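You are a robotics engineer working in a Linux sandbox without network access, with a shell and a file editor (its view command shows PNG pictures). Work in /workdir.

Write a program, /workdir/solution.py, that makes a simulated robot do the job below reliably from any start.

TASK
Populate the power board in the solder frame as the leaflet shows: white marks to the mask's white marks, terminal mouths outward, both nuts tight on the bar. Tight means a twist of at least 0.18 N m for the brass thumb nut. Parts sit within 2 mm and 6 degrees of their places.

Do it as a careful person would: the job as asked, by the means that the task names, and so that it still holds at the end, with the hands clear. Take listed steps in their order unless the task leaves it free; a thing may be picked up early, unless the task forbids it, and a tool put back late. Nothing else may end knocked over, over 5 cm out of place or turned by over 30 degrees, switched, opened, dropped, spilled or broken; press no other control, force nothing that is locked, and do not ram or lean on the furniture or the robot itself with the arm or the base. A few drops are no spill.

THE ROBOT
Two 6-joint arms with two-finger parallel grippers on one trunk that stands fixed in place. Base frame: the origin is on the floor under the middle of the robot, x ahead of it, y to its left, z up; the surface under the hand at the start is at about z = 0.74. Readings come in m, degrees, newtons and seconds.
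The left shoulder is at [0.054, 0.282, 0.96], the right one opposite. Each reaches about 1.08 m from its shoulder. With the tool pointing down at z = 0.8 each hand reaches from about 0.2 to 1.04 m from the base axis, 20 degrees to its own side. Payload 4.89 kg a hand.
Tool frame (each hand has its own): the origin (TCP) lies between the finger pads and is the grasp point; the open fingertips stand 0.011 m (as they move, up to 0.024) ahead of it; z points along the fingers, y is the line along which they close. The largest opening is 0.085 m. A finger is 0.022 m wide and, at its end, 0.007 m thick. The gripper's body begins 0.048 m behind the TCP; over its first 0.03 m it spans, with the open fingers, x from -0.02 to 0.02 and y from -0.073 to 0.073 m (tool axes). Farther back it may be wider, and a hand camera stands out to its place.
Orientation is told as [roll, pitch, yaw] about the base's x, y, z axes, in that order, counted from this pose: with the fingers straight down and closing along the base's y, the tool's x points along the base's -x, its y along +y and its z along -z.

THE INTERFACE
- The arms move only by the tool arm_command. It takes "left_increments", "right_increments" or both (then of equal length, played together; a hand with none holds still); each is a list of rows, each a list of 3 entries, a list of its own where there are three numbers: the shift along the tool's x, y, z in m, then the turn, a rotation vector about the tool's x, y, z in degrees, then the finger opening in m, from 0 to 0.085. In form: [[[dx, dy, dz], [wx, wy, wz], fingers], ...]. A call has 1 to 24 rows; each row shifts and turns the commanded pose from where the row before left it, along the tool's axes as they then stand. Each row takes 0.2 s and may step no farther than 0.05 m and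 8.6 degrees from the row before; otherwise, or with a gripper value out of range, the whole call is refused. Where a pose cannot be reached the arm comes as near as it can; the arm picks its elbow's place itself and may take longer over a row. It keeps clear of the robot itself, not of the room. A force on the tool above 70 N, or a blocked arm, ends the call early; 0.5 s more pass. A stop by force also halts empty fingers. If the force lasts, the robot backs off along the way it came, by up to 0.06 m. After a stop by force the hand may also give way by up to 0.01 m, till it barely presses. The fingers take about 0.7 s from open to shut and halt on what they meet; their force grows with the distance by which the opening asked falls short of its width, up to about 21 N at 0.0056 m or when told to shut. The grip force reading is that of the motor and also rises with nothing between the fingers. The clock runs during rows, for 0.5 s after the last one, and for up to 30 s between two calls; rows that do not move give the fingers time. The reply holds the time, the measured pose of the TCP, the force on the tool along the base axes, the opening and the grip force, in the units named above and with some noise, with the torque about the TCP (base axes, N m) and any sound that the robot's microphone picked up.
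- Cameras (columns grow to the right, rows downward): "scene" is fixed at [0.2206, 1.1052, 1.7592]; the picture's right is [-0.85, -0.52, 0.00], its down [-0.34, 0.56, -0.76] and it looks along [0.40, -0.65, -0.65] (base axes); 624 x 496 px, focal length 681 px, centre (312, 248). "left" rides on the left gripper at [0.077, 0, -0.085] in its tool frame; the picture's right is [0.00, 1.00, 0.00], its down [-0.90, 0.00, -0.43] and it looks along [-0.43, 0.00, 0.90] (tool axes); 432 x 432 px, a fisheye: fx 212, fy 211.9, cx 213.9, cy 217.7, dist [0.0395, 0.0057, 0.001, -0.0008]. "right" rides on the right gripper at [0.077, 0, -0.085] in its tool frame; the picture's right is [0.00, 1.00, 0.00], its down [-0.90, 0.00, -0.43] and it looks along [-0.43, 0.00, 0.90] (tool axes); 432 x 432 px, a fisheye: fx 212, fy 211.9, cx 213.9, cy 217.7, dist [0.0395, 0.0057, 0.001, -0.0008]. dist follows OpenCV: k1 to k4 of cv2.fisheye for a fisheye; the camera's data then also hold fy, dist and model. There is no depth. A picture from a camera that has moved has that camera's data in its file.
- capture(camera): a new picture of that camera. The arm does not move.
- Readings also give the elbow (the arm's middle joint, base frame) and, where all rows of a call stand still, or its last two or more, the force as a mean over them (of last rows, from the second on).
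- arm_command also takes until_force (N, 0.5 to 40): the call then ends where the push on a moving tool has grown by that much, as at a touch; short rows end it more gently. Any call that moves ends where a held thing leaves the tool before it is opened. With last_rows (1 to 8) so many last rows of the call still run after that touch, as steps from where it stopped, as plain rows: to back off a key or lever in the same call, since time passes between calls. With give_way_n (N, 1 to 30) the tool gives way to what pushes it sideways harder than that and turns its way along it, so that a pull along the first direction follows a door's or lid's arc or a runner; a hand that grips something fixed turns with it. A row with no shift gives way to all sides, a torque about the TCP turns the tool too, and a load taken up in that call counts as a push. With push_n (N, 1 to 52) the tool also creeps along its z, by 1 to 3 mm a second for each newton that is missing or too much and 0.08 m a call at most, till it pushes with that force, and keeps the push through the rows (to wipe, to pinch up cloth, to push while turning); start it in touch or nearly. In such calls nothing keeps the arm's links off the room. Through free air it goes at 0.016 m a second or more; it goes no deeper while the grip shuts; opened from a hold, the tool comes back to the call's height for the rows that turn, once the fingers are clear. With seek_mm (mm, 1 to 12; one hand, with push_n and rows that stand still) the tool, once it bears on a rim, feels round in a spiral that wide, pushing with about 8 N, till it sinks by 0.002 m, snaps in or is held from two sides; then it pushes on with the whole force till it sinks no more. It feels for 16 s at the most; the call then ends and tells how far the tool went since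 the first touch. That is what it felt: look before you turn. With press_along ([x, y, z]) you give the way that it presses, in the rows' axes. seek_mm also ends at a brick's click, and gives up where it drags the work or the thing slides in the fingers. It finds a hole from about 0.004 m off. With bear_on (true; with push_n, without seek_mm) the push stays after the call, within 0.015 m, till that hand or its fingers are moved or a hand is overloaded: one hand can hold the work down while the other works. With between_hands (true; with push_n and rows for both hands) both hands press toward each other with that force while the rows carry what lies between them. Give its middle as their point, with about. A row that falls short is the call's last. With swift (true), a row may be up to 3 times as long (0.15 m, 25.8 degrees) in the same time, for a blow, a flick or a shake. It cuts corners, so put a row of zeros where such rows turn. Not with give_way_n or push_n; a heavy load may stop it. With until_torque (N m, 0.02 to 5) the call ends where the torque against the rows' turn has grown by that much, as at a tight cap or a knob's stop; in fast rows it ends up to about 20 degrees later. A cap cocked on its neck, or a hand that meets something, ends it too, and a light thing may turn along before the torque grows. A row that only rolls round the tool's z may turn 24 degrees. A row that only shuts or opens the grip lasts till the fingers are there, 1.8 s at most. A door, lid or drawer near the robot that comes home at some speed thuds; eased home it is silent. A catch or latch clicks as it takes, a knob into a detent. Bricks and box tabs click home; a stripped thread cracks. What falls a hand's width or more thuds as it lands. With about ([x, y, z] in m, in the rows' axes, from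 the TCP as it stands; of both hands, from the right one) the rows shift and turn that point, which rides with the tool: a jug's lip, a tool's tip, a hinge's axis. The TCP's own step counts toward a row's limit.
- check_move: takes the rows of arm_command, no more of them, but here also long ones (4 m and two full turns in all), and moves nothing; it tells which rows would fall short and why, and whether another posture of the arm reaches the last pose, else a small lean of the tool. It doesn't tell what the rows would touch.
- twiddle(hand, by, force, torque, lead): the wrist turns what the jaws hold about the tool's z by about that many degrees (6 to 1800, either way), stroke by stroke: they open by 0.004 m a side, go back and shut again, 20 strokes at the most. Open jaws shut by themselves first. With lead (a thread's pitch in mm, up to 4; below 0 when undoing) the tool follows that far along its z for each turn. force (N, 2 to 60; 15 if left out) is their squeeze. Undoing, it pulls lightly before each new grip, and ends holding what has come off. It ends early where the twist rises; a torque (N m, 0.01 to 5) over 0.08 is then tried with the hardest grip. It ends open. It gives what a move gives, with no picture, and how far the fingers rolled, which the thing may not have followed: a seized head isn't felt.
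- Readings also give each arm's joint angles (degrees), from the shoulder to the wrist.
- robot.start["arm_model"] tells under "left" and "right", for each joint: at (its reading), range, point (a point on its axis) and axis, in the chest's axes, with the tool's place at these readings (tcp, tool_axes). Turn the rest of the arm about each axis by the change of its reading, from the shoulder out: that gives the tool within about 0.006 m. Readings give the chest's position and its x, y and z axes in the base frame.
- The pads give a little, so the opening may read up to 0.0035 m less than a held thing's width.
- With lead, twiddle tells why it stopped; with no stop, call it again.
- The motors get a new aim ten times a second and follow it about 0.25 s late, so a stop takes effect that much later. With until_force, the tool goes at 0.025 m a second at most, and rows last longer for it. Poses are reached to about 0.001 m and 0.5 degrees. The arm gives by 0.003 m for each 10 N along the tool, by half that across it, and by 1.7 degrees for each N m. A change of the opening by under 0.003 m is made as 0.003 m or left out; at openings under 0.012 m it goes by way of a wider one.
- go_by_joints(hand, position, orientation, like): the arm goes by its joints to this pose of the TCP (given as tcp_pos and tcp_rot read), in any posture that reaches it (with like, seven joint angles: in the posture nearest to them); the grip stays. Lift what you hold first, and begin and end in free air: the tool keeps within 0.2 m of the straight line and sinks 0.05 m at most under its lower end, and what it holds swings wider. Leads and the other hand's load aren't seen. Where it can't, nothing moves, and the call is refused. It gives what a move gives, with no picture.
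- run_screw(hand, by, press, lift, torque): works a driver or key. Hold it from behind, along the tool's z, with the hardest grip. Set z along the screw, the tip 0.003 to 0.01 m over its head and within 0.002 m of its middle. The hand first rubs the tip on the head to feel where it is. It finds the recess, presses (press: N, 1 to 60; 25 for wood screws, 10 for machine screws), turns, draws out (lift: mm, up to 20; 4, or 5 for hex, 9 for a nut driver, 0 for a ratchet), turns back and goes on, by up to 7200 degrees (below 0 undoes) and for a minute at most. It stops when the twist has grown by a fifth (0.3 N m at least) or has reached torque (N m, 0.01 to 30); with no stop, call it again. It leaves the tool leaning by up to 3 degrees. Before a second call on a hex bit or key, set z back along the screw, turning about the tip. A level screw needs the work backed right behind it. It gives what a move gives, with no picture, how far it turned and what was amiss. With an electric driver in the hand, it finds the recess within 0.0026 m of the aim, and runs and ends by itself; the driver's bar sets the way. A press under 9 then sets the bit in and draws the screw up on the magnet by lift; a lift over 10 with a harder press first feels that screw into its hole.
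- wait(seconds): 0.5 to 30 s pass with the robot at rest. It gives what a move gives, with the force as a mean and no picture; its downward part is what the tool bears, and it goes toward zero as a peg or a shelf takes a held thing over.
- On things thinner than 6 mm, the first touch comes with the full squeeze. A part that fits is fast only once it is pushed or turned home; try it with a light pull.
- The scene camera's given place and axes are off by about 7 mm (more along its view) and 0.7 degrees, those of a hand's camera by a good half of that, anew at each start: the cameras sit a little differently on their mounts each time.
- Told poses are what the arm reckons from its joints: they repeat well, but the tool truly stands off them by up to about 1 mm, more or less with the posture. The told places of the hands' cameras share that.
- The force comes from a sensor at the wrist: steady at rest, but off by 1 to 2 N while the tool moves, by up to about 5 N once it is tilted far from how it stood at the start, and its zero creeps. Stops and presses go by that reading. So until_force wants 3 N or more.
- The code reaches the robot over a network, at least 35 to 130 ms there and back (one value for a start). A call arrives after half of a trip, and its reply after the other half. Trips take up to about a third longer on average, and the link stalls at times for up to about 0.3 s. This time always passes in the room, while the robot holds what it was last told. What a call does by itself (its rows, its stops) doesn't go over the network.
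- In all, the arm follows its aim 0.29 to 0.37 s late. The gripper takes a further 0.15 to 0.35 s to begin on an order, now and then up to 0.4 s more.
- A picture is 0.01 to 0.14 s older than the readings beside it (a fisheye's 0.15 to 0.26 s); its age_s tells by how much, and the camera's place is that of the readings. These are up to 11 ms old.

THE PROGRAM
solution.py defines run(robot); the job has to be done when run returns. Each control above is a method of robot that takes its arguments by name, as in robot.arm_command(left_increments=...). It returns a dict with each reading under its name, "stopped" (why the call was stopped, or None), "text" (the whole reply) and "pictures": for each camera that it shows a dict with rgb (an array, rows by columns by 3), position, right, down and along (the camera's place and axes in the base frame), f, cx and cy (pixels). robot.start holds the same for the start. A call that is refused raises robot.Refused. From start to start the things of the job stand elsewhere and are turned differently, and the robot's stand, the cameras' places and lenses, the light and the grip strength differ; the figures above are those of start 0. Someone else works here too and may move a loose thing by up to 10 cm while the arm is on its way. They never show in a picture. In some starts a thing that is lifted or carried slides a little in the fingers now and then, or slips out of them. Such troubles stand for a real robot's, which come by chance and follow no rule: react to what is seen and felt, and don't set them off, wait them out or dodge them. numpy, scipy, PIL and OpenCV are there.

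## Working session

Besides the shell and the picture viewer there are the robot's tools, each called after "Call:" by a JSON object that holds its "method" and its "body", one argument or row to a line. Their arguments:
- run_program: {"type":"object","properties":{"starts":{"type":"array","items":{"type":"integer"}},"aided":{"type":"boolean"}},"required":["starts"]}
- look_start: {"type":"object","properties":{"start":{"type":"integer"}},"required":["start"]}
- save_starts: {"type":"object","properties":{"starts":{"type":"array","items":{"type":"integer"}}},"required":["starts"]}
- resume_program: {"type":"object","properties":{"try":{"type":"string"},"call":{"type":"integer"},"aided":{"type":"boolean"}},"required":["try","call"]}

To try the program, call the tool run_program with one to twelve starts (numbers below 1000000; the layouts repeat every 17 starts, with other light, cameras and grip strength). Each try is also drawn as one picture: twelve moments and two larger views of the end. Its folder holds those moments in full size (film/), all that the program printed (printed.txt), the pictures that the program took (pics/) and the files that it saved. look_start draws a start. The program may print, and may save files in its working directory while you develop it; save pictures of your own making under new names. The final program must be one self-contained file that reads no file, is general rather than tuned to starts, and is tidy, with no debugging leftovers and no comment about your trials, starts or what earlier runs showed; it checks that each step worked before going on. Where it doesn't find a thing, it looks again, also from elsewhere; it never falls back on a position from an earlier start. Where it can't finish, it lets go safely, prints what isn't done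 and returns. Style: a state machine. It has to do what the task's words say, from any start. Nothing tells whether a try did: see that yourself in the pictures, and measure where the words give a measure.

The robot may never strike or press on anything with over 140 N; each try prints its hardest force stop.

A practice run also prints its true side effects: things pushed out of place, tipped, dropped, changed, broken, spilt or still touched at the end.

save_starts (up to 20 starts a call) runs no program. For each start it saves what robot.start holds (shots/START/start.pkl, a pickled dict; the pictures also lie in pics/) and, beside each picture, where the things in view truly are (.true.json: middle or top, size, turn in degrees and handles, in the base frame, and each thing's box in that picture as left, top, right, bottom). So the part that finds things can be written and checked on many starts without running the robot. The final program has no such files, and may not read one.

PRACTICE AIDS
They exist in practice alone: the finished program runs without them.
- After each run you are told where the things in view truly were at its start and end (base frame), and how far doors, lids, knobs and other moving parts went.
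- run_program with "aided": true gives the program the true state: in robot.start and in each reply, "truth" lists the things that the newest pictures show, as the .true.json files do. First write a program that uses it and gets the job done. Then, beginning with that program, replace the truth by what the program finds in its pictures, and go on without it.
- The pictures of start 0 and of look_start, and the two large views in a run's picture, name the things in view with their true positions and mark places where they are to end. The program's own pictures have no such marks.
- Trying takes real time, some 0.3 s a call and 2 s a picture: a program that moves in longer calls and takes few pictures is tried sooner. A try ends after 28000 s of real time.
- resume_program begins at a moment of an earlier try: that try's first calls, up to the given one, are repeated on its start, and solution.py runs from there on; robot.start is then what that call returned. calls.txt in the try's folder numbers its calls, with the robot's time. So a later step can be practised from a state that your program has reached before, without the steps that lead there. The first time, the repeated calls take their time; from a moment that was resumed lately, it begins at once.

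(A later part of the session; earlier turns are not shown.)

```bash
cd /workdir; ls; wc -l src/*.py; cat dev/cfg.py; ls runs | tail -5
```

```text
dev
pics
runs
shots
solution.py
src
start0
v
    85 src/a_geometry.py
    78 src/b_robot_model.py
   251 src/c_fitting.py
   263 src/d_kinds.py
   227 src/e_finding.py
   341 src/f_world.py
   234 src/g_arm.py
   390 src/h_grips.py
   608 src/i_job.py
  2477 total
CROPS=True
RESUME=('025_start16',66,'draw_out')
STOP=lambda j,name,rob: j.setbacks>2 or name in('carry',)
029_start7
030_start7
031_start11
032_start4
033_start16
```

```bash
cd /workdir; cat src/i_job.py | head -430
```

```text
# ---------------------------------------------------------------- the job, as a state machine

SNUG, TIGHT = 0.12, 0.2
HOME = 2.3 * MM
MOST_TRIES, MOST_SURVEYS = 14, 8


class Step:
    """One thing to put in: the leaflet's step that it belongs to, its kind and its pose in the frame."""

    def __init__(self, stage, kind, at, height, yaw=0):
        self.stage, self.kind = stage, kind
        self.seat = flat(at[0] * MM, at[1] * MM, height, yaw)
        self.tries = 0

    def goals(self, frame):
        return [frame.T @ self.seat @ turn(Z, yaw) for yaw in self.kind.alike]


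def leaflet_steps():
    steps = [Step(2, BOARD, (0, 0), LEDGE * MM), Step(3, MASK, (0, 0), PLATE_TOP * MM)]
    steps += [Step(stage, kind, at, BOARD_TOP * MM - kind.bottom, yaw) for stage, kind, at, yaw in WINDOWS]
    steps += [Step(8, BAR, (0, POSTS[0][1]), SHOULDER * MM)]
    return steps + [Step(9, NUT, at, BAR_TOP * MM + THREAD - NUT.bottom) for at in POSTS]


def overlap(thing, T, kind, margin):
    """Does a thing, seen from above, reach into the outline of another kind at pose T?"""
    other = Thing(kind, T)
    return any(a.distance(point) < margin for a, b in ((thing, other), (other, thing))
               for point in [b.at, *put(b.T, b.kind.corners[::max(len(b.kind.corners) // 24, 1)])])


class Job:
    """Each state is a method that does one thing, checks it and names the next state."""

    def __init__(self, robot):
        self.world = World()
        self.arms = {side: Arm(robot, side, self.world) for side in SIDES}
        for side, arm in self.arms.items():
            arm.partner = self.arms[other_side(side)]
        self.todo = leaflet_steps()
        self.state, self.surveys, self.setbacks, self.refusals = "calibrate", 0, 0, 0
        self.thing = self.arm = self.grip = self.goal = self.spot = self.station = self.passing = self.release = None
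        self.aside, self.passes, self.presses, self.stroke, self.turns = False, 0, 0, None, 0

    def run(self):
        while self.state != "done":
            try:
                self.state = getattr(self, self.state)()
            except (Setback, self.arms["left"].robot.Refused) as trouble:
                print(f"Setback in state {self.state}: {trouble}")
                self.setbacks += 1
                self.state = ("done" if self.setbacks > 45 else "finish" if self.setbacks > 40
                              else "find_dropped" if isinstance(trouble, Dropped) else "recover")

    @property
    def step(self):
        return self.todo[0]

    def goals(self):
        """The poses that the thing at hand is on its way to."""
        return [self.spot] if self.spot is not None else self.step.goals(self.world.frame)

    def use(self, arm):
        arm.partner.park()
        self.arm = arm
        return arm

    def pictures(self, target, distance, count, sides=SIDES, facing=0 * Z):
        """Views of a point from several sides, by the arm that is better placed for it."""
        offers = [(*choose_gazes(self.world, side, target, distance, count, facing), self.arms[side]) for side in sides]
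        tools, _, arm = max(offers, key=lambda offer: offer[1] + 0.5 * (offer[2] is self.arm))
        arm.partner.park()
        arm.opening, views = WIDEST, []
        for T in tools[::-1] if posture(arm.side, arm.T)["roll"] > 0 else tools:
            arm.travel(T, LOW)
            views.append(arm.look())
        self.arm = self.arm if self.arm and self.arm.held else arm
        return views

    def overview(self, shifted=0.0):
        views = []
        for arm, columns in zip(self.arms.values(), ((0.4, 0.62, 0.18), (-0.26, -0.48, -0.04))):
            self.use(arm).opening = WIDEST
            for x, tilt, row in ((0.73, 0, columns), (1.0, 12, sorted(columns, key=abs))):
                for y in row:
                    arm.travel(within_reach(arm.side, gaze(np.array([x, y + shifted, TABLE]), 0, tilt, 0.27), 0.01))
                    views.append(arm.look())
        return views

    # ---- finding out where things are

    def calibrate(self):
        """Find the frame, and on it how each camera truly sits on its hand."""
        self.surveys += 1
        views = self.overview(0.03 * (self.surveys - 1))
        self.world.map_table(views)
        T, score = match_flat(FRAME, chart(views, PLATE_TOP * MM, FRAME.colour))
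        for arm in list(self.arms.values())[::-1]:
            around_frame = self.pictures(T[:3, 3] + 0.15 * (arm.rest[1, 3] - T[1, 3]) * Y, 0.17, 6, [arm.side])
            share, T, mount = fit_mount(T, around_frame)
            if score < 0.25 or share < 0.58:
                return "calibrate" if self.surveys < 3 else "finish"
            arm.mount, arm.blur = mount, 2
            views += around_frame
            for view in views:
                view.mount(view.arm.mount)
        self.world.things = [Thing(FRAME, orient(FRAME, T, around_frame)[0], FINE)]
        self.world.map_table(views)
        self.take_stock(views)
        return "choose"

    def take_stock(self, views):
        world = self.world
        world.things = [thing for thing in world.things if thing.kind is FRAME or thing.seat is not None]
        for kind in (FOAM, BAR, MASK, BOARD):
            if not world.all(kind):
                world.find_large(kind, views, HEIGHTS if self.step.kind is kind and self.step.tries else (0.0,))
        world.find_parts(views, world.frame.at, 2.0)
        if self.step.kind in PARTS and all(thing.kind is not self.step.kind for thing in world.loose_parts()):
            world.suspect(self.step.kind, views, world.frame.at, 2.0)
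        self.station = choose_station(world)

    def survey(self):
        """Look over the whole table again, from other places."""
        self.surveys += 1
        if self.surveys > MOST_SURVEYS:
            return "finish"
        views = self.overview(0.05 * (self.surveys % 3 - 1))
        views += self.pictures(self.world.frame.at, 0.17, 3)
        self.find_frame_in(views)
        self.take_stock(views)
        return "choose"

    def find_frame_in(self, views):
        world = self.world
        if world.fit_frame(views_of(world.frame.at, views), True):
            return True
        masked = any(mask.seat is not None for mask in world.all(MASK))
        kind = MASK if masked else FRAME
        T, score = match_flat(kind, chart(views, (MASK_TOP if masked else PLATE_TOP) * MM, kind.colour))
        was = world.frame.T
        world.move_frame(min(level(T, 0.0) @ FRAME.turns, key=lambda turned: angle_between(turned, was)))
        if score > 0.15 and world.fit_frame(views_of(world.frame.at, views), True):
            return True
        world.move_frame(was)
        return False

    def find_frame(self):
        """The frame is not where it was: look for it with a free hand."""
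        busy = [arm for arm in self.arms.values() if arm.held]
        sides = [busy[0].partner.side] if busy else SIDES
        self.step.tries += 1
        if self.find_frame_in(self.pictures(self.world.frame.at, 0.2, 3, sides)) and self.step.tries < MOST_TRIES:
            return "carry" if busy else "choose"
        return "set_down" if busy else "survey"

    def choose(self):
        """Choose the thing for the leaflet's next step."""
        self.aside, self.spot = False, None
        if not self.todo or self.step.tries >= MOST_TRIES:
            return "finish"
        self.step.tries += 1
        kind, loose = self.step.kind, [thing for thing in self.world.things if thing.seat is None]
        needed = sum(step.kind is kind for step in self.todo)
        fitting = sorted((thing for thing in loose if thing.kind is kind), key=lambda thing: -thing.merit)[:needed]
        unsure = [thing for thing in loose if thing.kind in PARTS and thing.doubt > FINE
                  and thing.kind.shades[0] == kind.shades[0]]
        if not fitting + unsure:
            return "survey"
        if self.step.tries % 4 == 0:
            fitting = fitting[::-1]
        self.thing = (fitting + sorted(unsure, key=lambda thing: thing.merit))[0]
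        return "look"

    def look(self):
        """Close-ups of the thing and of what lies around it."""
        world, thing = self.world, self.thing
        if thing.kind in LARGE:
            views = self.pictures(thing.at, 0.18, 3)
            if world.fit_loose(thing, views) < 0.5:
                world.find_large(thing.kind, views, HEIGHTS)
                return "choose"
            thing.T, thing.doubt = orient(thing.kind, thing.T, views, 0.2)[0], FINE
            world.renew(views, thing.at, thing.kind.radius + 0.02)
            return "plan"
        views = self.pictures(thing.at, 0.145, 4)
        if (world.in_window(thing) or thing.at[2] > TABLE + BAR_TOP * MM) and world.fit_sunk(thing, views, True):
            return "plan"
        world.things.remove(thing)
        world.renew(views, thing.at, 0.06)
        found = [other for other in world.loose_parts() if other.distance(thing.at) < 0.012 and other.doubt == FINE
                 and other.kind is thing.kind and world.fit_part(other, views)]
        if not found:
            return "choose"
        thing = self.thing = min(found, key=lambda other: other.distance(thing.at))
        for end in (1, -1):
            if thing.sureness < 0.45:
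                views += self.pictures(thing.at, 0.13, 2, facing=end * thing.T[:3, 2 - (abs(thing.T[2, 2]) > 0.9)])
                world.fit_part(thing, views[-5:])
                thing.T, thing.sureness = orient(thing.kind, thing.T, world.unhidden(views, thing.at, thing))
        if thing.sureness < 0.45 and world.tray_of(thing):
            standing = max(thing.T @ thing.kind.turns, key=lambda T: T[2, 2] + 0.1 * T[:3, 0] @ thing.T[:3, 0])
            thing.T = orient(thing.kind, standing, world.unhidden(views, thing.at, thing), 0.3)[0]
        return "plan" if self.aside or thing.kind is self.step.kind else "choose"

    # ---- moving a thing

    def plan(self):
        """Choose a hand and a grip; first clear away what is in the way, or move the thing to a better place."""
        world, thing = self.world, self.thing
        self.spot, self.passes, self.presses = None, 0, 0
        goals = [] if self.aside else self.goals()
        others = [other for other in world.loose_parts() if other is not thing]
        for nut in world.all(NUT) if goals and thing.kind is NUT else ():
            if apart(nut.T, goals[0]) < THREAD + 3 * MM:
                self.thing = nut
                return "take_nut"
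        blockers = [other for other in others if goals and overlap(other, goals[0], thing.kind, 0.004)
                    or thing.kind in LARGE and overlap(other, thing.T, thing.kind, -0.002)]
        station = self.station if thing.kind in PARTS else None
        plan = None
        if not blockers:
            plan = goals and plan_carry(world, thing, grips_for(thing), goals, station)
            if not plan or plan[0] < 0.3:
                self.spot, plan = plan_shift(world, thing, grips_for(thing), goals, station) or (None, plan)
            if not plan and thing.kind in PARTS:
                shifts = (plan_shift(world, thing, grips, [], None) for grips in last_resorts(thing))
                self.spot, plan = next(filter(None, shifts), (None, None))
        if not plan:
            near = sorted((other for other in others if thing.distance(other.at) < 0.045),
                          key=lambda other: thing.distance(other.at))
            if self.aside or not blockers + near:
                return "choose"
            self.thing, self.aside = (blockers + near)[self.step.tries // 3 % len(blockers or near)], True
            return "look"
        self.use(self.arms[plan[1]])
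        self.grip = plan[2]
        return "pick"

    def pick(self):
        """Come over the thing, make sure that it is still there, take it and lift it."""
        arm, thing, width = self.arm, self.thing, self.grip.widths[0]
        relief, goal = Relief(self.world, thing.at, thing), thing.T @ self.grip.tools
        plays = np.array([0.012, 0.009, 0.007, PICK_PLAY]) + 2 * self.grip.rake
        play = next((play for play in plays if relief.room(goal, gripper_points(width, play))[0] > MM), plays[-1])
        arm.opening = float(min(width + play, WIDEST))
        arm.travel(within_reach(arm.side, goal[0] @ shift(0, 0, -0.04)))
        if not self.world.in_window(thing) and not self.world.confirm(thing, arm.look()):
            return "look_again"
        goal = thing.T @ self.grip.tools[0]
        arm.follow([within_reach(arm.side, goal @ shift(0, 0, -0.028))])
        if arm.feel(goal) > 3 * MM or not arm.shut(thing, width):
            arm.fingers(width + play)
            arm.back_off(0.035)
            return "look_again"
        return "draw_out" if self.world.tray_of(thing) else "lift"

    def draw_out(self):
        """Draw a part's leads out of the foam with a steady pull, while the other hand holds the tray down."""
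        arm, holder = self.arm, self.arm.partner
        pin = plan_pin(self.world, holder.side, self.thing, arm.T, arm.width)
        if pin is None:
            return "lift"
        (tool, lever), idle, pulls = pin, arm.force[2], [0.0]
        holder.opening = 0.0
        holder.travel(holder.lifted(tool @ shift(0, 0, -0.08)), still=0)
        holder.follow([tool @ shift(0, 0, -0.025)])
        holder.feel(tool @ shift(0, 0, 0.004))
        try:
            holder.send([], still=5, push_n=min(17 / lever, 48), press_along=(-holder.T[2, :3]).tolist(), bear_on=True)
            while len(pulls) < 40 and (len(pulls) < 4 or max(pulls[-3:]) > 4.5):
                step = np.clip((11 + 0.2 * len(pulls) - pulls[-1]) * 0.3, -1, 2.5) * MM
                arm.send([raised(arm.aim, step)], still=14 if pulls[-1] > 4.5 else 3)
                pulls.append(idle - arm.force[2])
        finally:
            holder.back_off(0.08)
            holder.aim = holder.T
            holder.park()
        if max(pulls[-3:]) > 4.5:
            arm.let_go()
        arm.rise()
        return "inspect" if arm.held else "look_again"

    def lift(self):
        self.arm.rise()
        share, _ = self.arm.fit_grip([self.arm.look()], marks=self.spot is None)
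        return "carry" if share > 0.55 else "inspect"

    def look_again(self):
        self.step.tries += 1
        return "look" if self.step.tries < MOST_TRIES else "finish"

    def carry(self):
        """Decide from how the thing sits in the fingers: put it down with this grip, or pass it to the other hand."""
        arm, goals = self.use(self.arm), self.goals()
        held, relief = Grips([inv(arm.grip)], [arm.width], [1.0]), Relief(self.world, goals[0][:3, 3], self.thing)
        value, which = rate_place(arm.side, goals, held, relief, -0.3 * MM if self.spot is None else -3 * MM, 0.0)
        self.passing = None
        if self.thing.kind in PARTS and self.spot is None and self.passes < 3 and value[0] < (-0.9 if self.passes else -0.4):
            grips = grips_of(self.thing.kind, False)
            pair = best_handover(arm.side, held, np.zeros(1), grips,
                                 rate_place(arm.partner.side, goals, grips, relief)[0], self.station)
            if pair and pair[0] > value[0] + 0.8:
                self.passing = (grips[[pair[2]]], pair[3])
                return "hand_over"
        if value[0] < NO_WAY / 2:
            return "set_down"
        self.goal = inv(self.world.frame.T) @ goals[which[0]]
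        return "put_in" if self.spot is None else "put_aside"

    def inspect(self):
        """Hold the thing before the other hand's camera to see how it sits in the fingers."""
        arm, other = self.arm, self.arm.partner
        views = [arm.look()]
        middle = arm.grip[:3, 3]
        for side, roll in ((1, 90), (-1, 90), (1, -90), (-1, -90)) if self.thing.kind in PARTS else ():
            lens = shift(middle) @ axes(Z * side, unit(Y * side - 0.2 * Z)) @ turn(Z, roll) @ shift(0, 0.017, -0.15)
            lens[:3, :3] = Rotation.from_matrix(lens[:3, :3]).as_matrix()
            tools = [shift(-middle), shift(-middle) @ lens @ inv(pose(LENS_AXES, LENS))]
            T = meeting(*(tools if arm.side == "left" else tools[::-1]), self.station)
            if T is not None and grippers_clear((inv(tools[0]) @ tools[1])[None], arm.width, 0.076)[0]:
                arm.travel(T @ tools[0])
                views, other.opening = [arm.look()], WIDEST
                other.travel(T @ tools[1] @ shift(0, 0, -0.08), still=0)
                other.follow([T @ tools[1]], still=2)
                views.append(other.look())
                other.back_off(0.08)
                break
        share, _ = arm.fit_grip(views, wide=True, marks=self.spot is None)
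        other.park()
        return "carry" if share > 0.5 else "set_down"

    def hand_over(self):
        """Pass the thing to the other hand, which takes it as it has to go in."""
        giver, taker, thing = self.arm, self.arm.partner, self.thing
        (grip, T), self.passes = self.passing, self.passes + 1
        planned, width = giver.grip, grip.widths[0]
        giver.travel(T @ inv(planned))
        views = [giver.look()]
        taker.opening = float(width + 8 * MM)
        taker.travel(T @ grip.tools[0] @ shift(0, 0, -0.1), still=0)
        taker.follow([T @ grip.tools[0] @ shift(0, 0, -0.04)], still=2)
        share, offset = giver.fit_grip(views + [taker.look()])
        goal = shift(offset) @ thing.T @ grip.tools[0]
        clear = grippers_clear((inv(giver.T) @ thing.T @ grip.tools[0] @ shift(0, 0, -1.5 * MM))[None], giver.width, width)
        if share < 0.5 or not clear[0] and outline_gap(thing.kind, planned, giver.grip) > 1.5 * MM \
                or angle_between(planned, giver.grip) > 20:
            taker.back_off(0.07)
            taker.park()
            return "inspect" if share < 0.5 else "carry"
        taker.follow([goal @ shift(0, 0, -0.025)])
        short = taker.feel(goal, 3.5)
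        thing.T = shift(offset) @ thing.T
        if short > 3 * MM or not taker.shut(thing, width):
            taker.fingers(width + 8 * MM)
            taker.back_off(0.1)
            taker.park()
            return "inspect"
        giver.let_go(8 * MM)
        self.arm = taker
        giver.back_off(0.04)
        share, _ = taker.fit_grip([taker.look(), giver.look()])
        giver.back_off(0.06)
        giver.park()
        return "carry" if share > 0.5 else "inspect"

    def put_in(self):
        """Look at the frame and the grip once more from above the place, then lower the thing and feel it home."""
        world, arm, thing = self.world, self.arm, self.thing
        was, grip = world.frame.T @ self.goal @ inv(arm.grip), arm.grip
        arm.travel(arm.lifted(was))
        view = arm.look()
        if arm.fit_grip([view])[0] < 0.5 or outline_gap(thing.kind, grip, arm.grip) > 2.5 * MM:
            self.presses += 1
            return "inspect" if self.presses < 5 else "set_down"
        if thing.kind not in (BOARD, MASK) and not world.fit_frame([view]):
            return "find_frame"
        goal = world.frame.T @ self.goal @ inv(arm.grip)
        if apart(goal, was) > 4 * MM or angle_between(goal, was) > 15:
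            return "carry"
        arm.follow([arm.lifted(goal, SAFE - 0.006)])
        if self.seat(goal):
            self.release = (arm, inv(world.frame.T) @ arm.T)
            arm.let_go()
            arm.rise()
            if thing.kind is NUT:
                thing.T = world.frame.T @ self.goal
            return "take_nut" if thing.kind is NUT else "check"
        arm.rise()
        self.presses += 1
        return "set_down" if self.presses > 3 else "find_frame" if thing.kind in LARGE else "inspect"

    def seat(self, goal):
        """Lower the held thing until it bears, and feel for the way in if it bears too high."""
        arm = self.arm

        def height():
            return arm.T[2, 3] - goal[2, 3]

        down = (-arm.T[2, :3]).tolist()
        arm.feel(raised(goal, -1.5 * MM))
        if HOME < height() < 0.016:
            arm.feel(raised(goal, -1.5 * MM), 8.0)
        if HOME < height() < 6 * MM and self.thing.kind.borders:
            axis, start = shift(self.thing.at), arm.aim
            for yaw in (6, 12, -6, -12, 18, -18):
                arm.follow([raised(axis @ turn(Z, yaw) @ inv(axis) @ start, 0.5 * MM)])
                arm.feel(raised(arm.aim, goal[2, 3] - arm.aim[2, 3] - 1.5 * MM))
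                if height() < HOME:
                    break
        if HOME < height() < 0.016:
            arm.send([], still=3, push_n=8, seek_mm=3, press_along=down)
        return -6 * MM < height() < HOME

    def check(self):
        """See that the thing sits in its place, right way round."""
        world, thing, kind = self.world, self.thing, self.thing.kind
        marked = (world.frame.T @ self.goal)[:3, :3] @ (-X if kind.borders else -Y if kind is TERMINAL else 0 * Z)
        for close in (True,) if marked.any() else (False, True):
            views = self.pictures(thing.at + 0.004 * Z, 0.135, 3, facing=marked) if close else [self.arm.look()]
            off = world.misplacement(thing, self.goal, views)
            limit = 20 if kind is NUT else 3.2 if kind.borders and self.presses < 3 else 5.0
            if off and off[0] < 1.8 * MM and off[1] < limit and (close or thing.sureness > 0.3):
                thing.seat, thing.doubt = self.goal, SEATED
                world.move_frame(world.frame.T)
                self.todo.pop(0)
```

```bash
cd /workdir; sed -n 430,620p src/i_job.py; cat src/g_arm.py
```

```text
                self.todo.pop(0)
                return "choose"
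        self.presses += 1
        if off and kind.borders and off[0] < 1.8 * MM and off[1] < 30 and self.presses < 6:
            return "straighten"
        return "look_again"

    def straighten(self):
        """Take a round part again where it was let go, and turn it in its window until mark meets mark."""
        world, thing = self.world, self.thing
        arm, tool = self.use(self.release[0]), world.frame.T @ self.release[1]
        arm.opening = float(arm.width + 4 * MM)
        arm.travel(arm.lifted(raised(tool, 0.03)))
        arm.feel(tool)
        if arm.shut(thing, arm.width):
            axis, yaw = shift(thing.at), yaw_of(world.frame.T @ self.goal @ inv(thing.T))
            arm.follow([axis @ turn(Z, yaw * k / 4) @ inv(axis) @ arm.aim for k in (1, 2, 3, 4)], still=2)
        arm.let_go()
        arm.rise()
        return "check"

    def put_aside(self):
        """Put the thing down on a free spot."""
        arm = self.use(self.arm)
        arm.travel(arm.lifted(self.spot @ inv(arm.grip)))
        arm.fit_grip([arm.look()], marks=False)
        goal = self.spot @ inv(arm.grip)
        arm.follow([arm.lifted(goal, SAFE - 0.006)])
        if all(arm.feel(raised(goal, -2 * MM), force) > (10 + 8 * self.refusals) * MM for force in (3.0, 5.0)):
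            self.refusals += 1
            arm.rise()
            self.world.things.append(Thing(self.thing.kind, self.spot))
            raise Setback("the spot is not free")
        self.thing.doubt, self.refusals = ROUGH, 0
        arm.let_go(7 * MM)
        arm.back_off(0.03)
        return "choose" if self.aside else "look_again"

    def set_down(self):
        """With no way to go on with this grip, find a spot and a way to lie at which the thing can be left."""
        arm, thing, kind = self.arm, self.thing, self.thing.kind
        held, best = Grips([inv(arm.grip)], [arm.width], [1.0]), []
        lies = [rest @ half for rest in kind.rests for half in (HALF_TURNS if kind in PARTS else HALF_TURNS[:1])]
        for lie in [rest @ turn(Z, yaw) for rest in lies for yaw in range(0, 180, 15 if kind.round else 180)]:
            tool = lie @ inv(arm.grip)
            sunk = put(lie, kind.corners)[:, 2].min() - put(tool, np.vstack(gripper_pieces(arm.width)))[:, 2].min()
            best.append((-tool[2, 2] - 60 * max(sunk + MM, 0), lie))
        lie = max(best, key=lambda item: item[0])[1]
        poses, values = resting_spots(self.world, kind, shift(self.station) @ lie, [thing])
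        values = values + best_reach(arm.side, poses, held, np.zeros(1))
        spots = poses[np.argsort(-values)[:60]]
        if not len(spots) or values.max() < NO_WAY / 2:
            raise Setback("there is no free spot")
        room = [Relief(self.world, T[:3, 3], thing).room(raised(T, 0.004)[None] @ held.tools,
                                                       gripper_points(arm.width, 0.007))[0] for T in spots[::6]]
        self.spot = spots[::6][np.argmax(np.minimum(room, 0.004))]
        return "put_aside"

    # ---- the nuts

    def take_nut(self):
        """Bring the fingers round the nut on its stud, with the hand that can turn it farthest at a stroke."""
        world, nut = self.world, self.thing
        stroke, arm = max(((plan_stroke(world, side, nut), arm) for side, arm in self.arms.items()),
                          key=lambda offer: len(offer[0]) + 4 * (offer[1] is self.arm))
        if len(stroke) < 7:
            return "finish"
        self.use(arm).opening = NUT_OPENING
        arm.travel(within_reach(arm.side, raised(stroke[0], 0.03)))
        was = nut.at.copy()
        if not world.confirm(nut, arm.look()):
            return "look_again"
        self.stroke, self.turns = shift((nut.at - was) * [1, 1, 0]) @ stroke, 0
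        self.goal = raised(self.step.seat, -THREAD)
        arm.follow([raised(self.stroke[0], 0.015)])
        if arm.feel(self.stroke[0]) > 3 * MM:
            raise Setback("the fingers do not go round the nut")
        return "run_down"

    def shut_on_nut(self):
        self.arm.fingers(0.0)
        if not 0.021 < self.arm.gap < 0.028:
            self.arm.fingers(NUT_OPENING)
            raise Setback("the nut is not between the fingers")

    def sinkings(self):
        """How far the nut goes down its thread up to each pose of a stroke."""
        return np.minimum(np.arange(len(self.stroke)) / 36 * PITCH, max(self.thing.at[2] - TABLE - self.goal[2, 3], 0))

    def turn_back(self):
        """With open fingers, go back to the beginning of the stroke, as much lower as the nut has sunk."""
        k = int(np.argmin([angle_between(T, self.arm.T) for T in self.stroke]))
        sunk = self.sinkings()[k]
        self.thing.T, self.stroke = raised(self.thing.T, -sunk), raised(self.stroke, -sunk)
        self.turns += k / 36
        self.arm.spin(self.stroke[k::-1])

    def run_down(self):
        """Turn the nut on by one stroke, or until the twist rises."""
        if self.turns > 12:
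            self.arm.rise()
            return "look_again"
        self.shut_on_nut()
        way = [raised(T, -sink - min(sink, 0.4 * MM)) for T, sink in zip(self.stroke, self.sinkings())]
        snug = self.arm.spin(way, until_torque=SNUG)
        self.arm.fingers(NUT_OPENING)
        self.turn_back()
        return "tighten" if snug or self.turns > THREAD / PITCH + 0.3 else "run_down"

    def tighten(self):
        """Turn on over two corners of the nut in small steps, and read the twist at rest after each."""
        arm, axis = self.arm, shift(self.thing.at)
        readings = [arm.torque_about(self.thing.at)]
        self.shut_on_nut()
        for angle in np.linspace(0, 60, 10)[1:]:
            arm.follow([axis @ turn(Z, -angle) @ inv(axis) @ self.stroke[0]], still=1)
            readings.append(arm.torque_about(self.thing.at))
        arm.fingers(NUT_OPENING)
        readings.append(arm.torque_about(self.thing.at))
        twists = np.sort(readings - np.linspace(readings[0], readings[-1], len(readings)))
        if twists[-1] >= (TIGHT if self.turns < 9 else TIGHT - 0.04) and twists[-2] > SNUG:
            arm.rise()
            return "check"
        self.turn_back()
        return "run_down"

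    # ---- when something goes wrong, and the end

    def find_dropped(self):
        """Look below the hand for what has slipped out of it."""
        world, arm, thing = self.world, self.arm, self.thing
        for each in self.arms.values():
            each.held = None
        self.part_hands()
        arm.rise()
        world.things.remove(thing)
        below = np.r_[thing.at[:2], TABLE]
        views = self.pictures(below, 0.22, 3)
        known = list(world.things)
        if thing.kind in LARGE:
            world.find_large(thing.kind, views, HEIGHTS)
            return "choose"
        world.find_parts(views, below, 0.25)
        if all(other in known or other.kind is not thing.kind for other in world.things):
            world.suspect(thing.kind, views, below, 0.25)
        found = [other for other in world.things if other not in known and other.kind is thing.kind]
        self.thing, self.aside = (found + [thing])[0], False
        return "look_again" if found else "survey"

    def part_hands(self):
        left, right = self.arms.values()
        if apart(left.T, right.T) < 0.2:
            for arm in (left, right):
                if not arm.held:
                    arm.fingers(min(arm.gap + 0.008, WIDEST))
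                    arm.back_off(0.08)

    def recover(self):
        """After a move that ended early: get clear, and take up the step again."""
        self.step.tries += 1
        self.part_hands()
        self.arm.rise()
        if self.arm.held:
            return "carry" if self.step.tries < MOST_TRIES else "set_down"
        return "choose" if self.world.things else "calibrate"

    def finish(self):
        if self.arm and self.arm.held and self.setbacks <= 40:
            self.todo[0].tries, self.aside = MOST_TRIES, True
            return "set_down"
        for arm in self.arms.values():
            arm.park()
        for step in self.todo:
            print(f"Not done: step {step.stage}, the {step.kind.name}.")
        return "done"


def run(robot):
    Job(robot).run()

# ---------------------------------------------------------------- moving an arm

SAFE, LOW = TABLE + 0.072, TABLE + 0.064
ROW_STEP, ROW_TURN, ROWS = 0.046, 8.2, 24


def heading_of(side, T):
    across = posture(side, T)["across"] * [1, 1 if side == "left" else -1, 1]
    return np.degrees(np.arctan2(-across[0], across[1]))


def wrist_rotation(side, heading, nod, swing, roll):
    """The tool's rotation for these joint values (the inverse of posture)."""
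    across = around(heading + 90.0)
    nod, swing, roll = np.radians([nod, swing, roll])
    link = around(float(heading)) * np.cos(nod) + Z * np.sin(nod)
    z = np.cross(across, link) * np.cos(swing) + across * np.sin(swing)
    x = -link * np.cos(roll) + np.cross(z, link) * np.sin(roll)
    mirror = np.array([1, 1 if side == "left" else -1, 1])
    return axes(np.cross(z * mirror, x * mirror), z * mirror)[:3, :3]


def gaze(target, yaw, tilt, distance, aside=0.0):
    """The tool pose from which its camera has the target just clear of the fingers, or aside of them."""
    camera = (turn(Z, yaw) @ turn(Y, -tilt))[:3, :3] @ HAND_DOWN @ LENS_AXES
    return pose(camera, target - distance * camera @ unit(np.array([aside, -0.12, 1]))) @ inv(pose(LENS_AXES, LENS))


def within_reach(side, T, spare=0.004):
    """The pose (or stack of poses), drawn in toward the shoulder as far as the arm needs."""
    T = T.copy()
    hip = HIP * [1, 1 if side == "left" else -1, 1]
    for _ in range(3):
        q = posture(side, T)
        T[..., :3, 3] -= unit((q["centre"] - hip) * [1, 1, 0]) * np.maximum(spare - q["spare"], 0)[..., None]
    return T


def squared(kind, T):
    """A thing's pose in the tool's frame as the shutting pads leave it: flat between them and in their middle."""
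    y = T[1, :3]
    closing, solid = max(kind.faces + kind.ends, key=lambda face: abs(face[0] @ y))
    closing = unit(y * [1, 1, 0]) if kind.round and not closing[2] else closing * np.sign(closing @ y)
    middle = (solid.max(0) + solid.min(0)) / 2
    rot = cv2.Rodrigues(np.cross(T[:3, :3] @ closing, Y))[0] @ T[:3, :3]
    return pose(rot, put(T, middle) * [1, 0, 1] - rot @ middle)


class Setback(Exception):
    """A move went otherwise than planned."""


class Dropped(Setback):
    """The held thing has left the fingers."""


class Arm:
    """One arm with its gripper and camera. held is the thing in its fingers and grip that thing's pose in the tool."""

    def __init__(self, robot, side, world):
        self.robot, self.side, self.world = robot, side, world
        self.rest = tool_pose([0.55, 0.48 if side == "left" else -0.48, 1.0], [0, 0, 0])
        self.opening, self.held, self.grip, self.width = WIDEST, None, None, 0.0
        self.mount, self.cast, self.blur, self.lenses = np.eye(4), None, 8, []
        self.partner = None
        self.note(robot.start)
        self.aim = self.T

    def note(self, reply):
        key = self.side + "_"
        self.T = tool_pose(reply[key + "tcp_pos"], reply[key + "tcp_rot"])
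        self.force = np.array(reply[key + "contact_force"])
        self.torque = np.array(reply[key + "wrist_torque"])
        self.gap = reply[key + "finger_gap"]
        if self.held:
            self.held.T = self.T @ self.grip

    def torque_about(self, point):
        """The torque on the tool about the upright through a point."""
        return (self.torque + np.cross(self.T[:3, 3] - point, self.force))[2]

    def send(self, poses, still=0, **options):
        """Go through these poses; returns why the robot ended the move early, if it did.

        The next move starts from the pose that was reached, unless the fingers may have drawn the tool aside.
        """
        rows, last, stopped = [], self.aim, None
        for T in poses:
            step = inv(last) @ T
            rows.append([step[:3, 3].tolist(), np.degrees(cv2.Rodrigues(step[:3, :3])[0].ravel()).tolist(),
                         self.opening])
            last = T
        rows += [[[0.0] * 3, [0.0] * 3, self.opening]] * still
        while rows and not stopped:
            reply = self.robot.arm_command(**{self.side + "_increments": rows[:ROWS]}, **options)
            rows, stopped = rows[ROWS:], reply["stopped"]
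            self.note(reply)
        if stopped or len(poses) and (self.opening or self.held):
            last = self.T if stopped or apart(last, self.T) > 2 * MM else between(last, self.T, 0.7)
        self.aim = last
        if self.held and self.gap < self.width - 5 * MM:
            raise Dropped(f"the {self.held.kind.name} slipped out")
        if stopped and (not options or "blocked" in stopped):
            raise Setback(stopped)
        return stopped

    def follow(self, corners, step=ROW_STEP, **options):
        poses, last = [], self.aim
        for T in corners:
            n = int(max(apart(last, T) / step, angle_between(last, T) / ROW_TURN)) + 1
            poses += [between(last, T, (k + 1) / n) for k in range(n)]
            last = T
        return self.send(poses, **options)

    def feel(self, goal, force=4.0):
        """Go straight to the goal, ever more slowly, until a touch; returns how far short of it the tool stopped."""
        start, length = self.aim, max(apart(self.aim, goal), MM)
        left = np.r_[np.arange(0, 0.012, 0.002), np.arange(0.012, 0.2, 0.005)]
        shares = 1 - left[left < length][::-1] / length
        if angle_between(start, goal) * shares[0] > ROW_TURN or angle_between(start, goal) > ROW_TURN * length / 0.005:
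            raise Setback("the tool is turned too far from its aim")
        self.send([between(start, goal, share) for share in shares], still=1, until_force=force)
        return float((goal[:3, 3] - self.T[:3, 3]) @ unit(goal[:3, 3] - start[:3, 3]))

    def spin(self, poses, **options):
        """Go through poses that lie 10 degrees apart round the upright; a pure roll may take them two at a time."""
        if abs(poses[0][2, 2]) > 0.9999:
            return self.send([poses[0], *poses[len(poses) % 2 + 1::2]], **options)
        return self.send([poses[0]] + [between(a, b, share) for a, b in zip(poses, poses[1:]) for share in (0.5, 1)],
                         **options)

    def fingers(self, opening):
        self.opening = float(np.clip(opening, 0, WIDEST))
        self.send([], still=2)

    def shut(self, thing, width):
        """Shut the fingers on a thing; False if they do not meet its width."""
        self.fingers(0.0)
        if not width - 4 * MM < self.gap < width + 1.5 * MM:
            return False
        self.held, self.grip, self.width = thing, squared(thing.kind, inv(self.T) @ thing.T), width
        return True

    def let_go(self, play=4 * MM):
        self.held = None
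        self.fingers(self.width + play)

    def corners(self):
        load = [put(self.grip, self.held.kind.corners)] if self.held else []
        return np.vstack(gripper_pieces(self.gap) + gripper_pieces(self.gap if load else self.opening) + load)

    def lifted(self, T, floor=SAFE):
        """The pose, raised until the wrist, the gripper and its load are above the floor."""
        lowest = min(put(T, self.corners())[:, 2].min(), posture(self.side, T)["underside"])
        return within_reach(self.side, raised(T, max(floor - lowest, 0)))

    def travel(self, goal, floor=SAFE, still=2):
        """Up, across above the floor within the wrist's range and clear of the leaflet, and down to the goal."""
        start, end, corners = self.lifted(self.aim, floor), self.lifted(goal, floor), self.corners()
        joints = [np.array([heading_of(self.side, T)] + [posture(self.side, T)[k] for k in ("nod", "swing", "roll")])
                  for T in (start, end)]
        swing = joints[1] - joints[0]
        n = int(max(apart(start, end) / (0.85 * ROW_STEP), 1.1 * angle_between(start, end) / ROW_TURN,
                    1.1 * np.linalg.norm([*swing[1:3], swing[3] + swing[0]]) / ROW_TURN)) + 1
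        way = [start] * (apart(start, self.aim) > MM)
        for share in np.arange(1, n) / n:
            T = self.lifted(pose(wrist_rotation(self.side, *(joints[0] + share * swing)),
                                 between(start, end, share)[:3, 3]), floor)
            while self.world.leaflet_room(put(T, corners)).min() < 0.008:
                T = shift(-0.004 * self.world.leaflet[:3, 1]) @ T
            way.append(T)
        self.follow(way + [end] * (apart(end, goal) > MM) + [goal], still=still)
        if apart(self.T, goal) > 3 * MM or angle_between(self.T, goal) > 2:
            self.follow([goal], still=2)
        if apart(self.T, goal) > 4 * MM or angle_between(self.T, goal) > 3:
            raise Setback("the arm fell short")

    def back_off(self, distance):
        """Draw the tool back along its own axis."""
        self.follow([within_reach(self.side, self.aim @ shift(0, 0, -distance))], step=0.025, still=2)

    def rise(self, floor=SAFE):
        self.follow([within_reach(self.side, raised(self.aim, 0.025)), self.lifted(raised(self.aim, 0.025), floor)],
                    step=0.02, still=2)

    def park(self):
        if apart(self.T, self.rest) > 0.02:
            self.travel(self.rest, still=0)

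    def look(self):
        """A colour-balanced picture with both grippers marked as blocked."""
        view = View(self.robot.capture(camera=self.side)["pictures"][self.side], self.mount)
        self.lenses.append(inv(self.T) @ view.told)
        lens = np.mean(self.lenses, 0)
        view.tool = view.told @ inv(pose(Rotation.from_matrix(lens[:3, :3]).as_matrix(), lens[:3, 3]))
        view.arm, other = self, self.partner
        fingers = gripper_pieces(max(self.gap, self.width - MM) if self.held else self.gap)[:11]
        view = view.without([put(view.tool, piece) for piece in fingers], self.blur)
        if apart(other.T, self.T) < 0.3:
            view = view.without([put(other.T, piece) for piece in gripper_pieces(other.gap)], self.blur + 1)
        if self.cast is None:
            spots = view.project(block(np.arange(0.68, 0.95, 0.01), np.arange(-0.4, 0.6, 0.01), [TABLE]))
            colours = view.read(view.rgb, spots)[view.clear(spots)] + 1
            self.cast = view.table_tint(np.median(np.log(colours[:, ::2] / colours[:, 1:2]), 0), (0.05, 0.04, 0.03))[0]
        view.balance(self.cast)
        return view

    def fit_grip(self, views, wide=False, marks=True):
        """Refit how the held thing sits in the fingers, and with marks which way round; returns the share of its
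        edges that agree, and the offset at which the other arm's camera sees it."""
        kind, pivot = self.held.kind, shift(0, 0, tip_reach(self.width) - 0.006)
        spread = np.r_[1.5 * MM, 0.4 * MM, 1.5 * MM, 0.012, 0.07, 0.012, [0.8 * MM] * 3]
        views = [view.moved(self.T @ inv(view.tool)) if view.arm is self else view for view in views]

        def fit(grip, freedom=1.0):
            def place(x, k):
                return shift(x[6:] * (views[k].arm is not self)) @ self.T @ pivot @ twist(x) @ inv(pivot) @ grip

            x, share = fit_outline(views, kind.edges, place, spread * ([freedom] * 6 + [1] * 3), (4, 3, 2, 1.5))
            return share, pivot @ twist(x) @ inv(pivot) @ grip, x[6:]

        starts = [(0, 0, 0)] + wide * [(x, z, a) for x in (-4, 0, 4) for z in (-4, 0, 4, 8) for a in (-24, -12, 0, 12, 24)]
        fits = [fit(pivot @ shift(x * MM, 0, z * MM) @ turn(Y, a) @ inv(pivot) @ self.grip) for x, z, a in starts]
        loose = max(fits, key=lambda item: item[0] - 8 * outline_gap(kind, item[1], self.grip))
        firm = fit(self.grip, 0.06)
        share, grip, offset = firm if firm[0] > max(loose[0] - 0.08, 0.55) else loose
        if share > 0.45:
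            views = [view if view.arm is self else view.moved(shift(-offset)) for view in views]
            self.held.T = self.T @ grip
            if marks and kind in PARTS:
                self.held.T = orient(kind, self.held.T, views, 0.3 + min(self.held.sureness, 0.6))[0]
            self.grip = inv(self.T) @ self.held.T
        return share, offset
```

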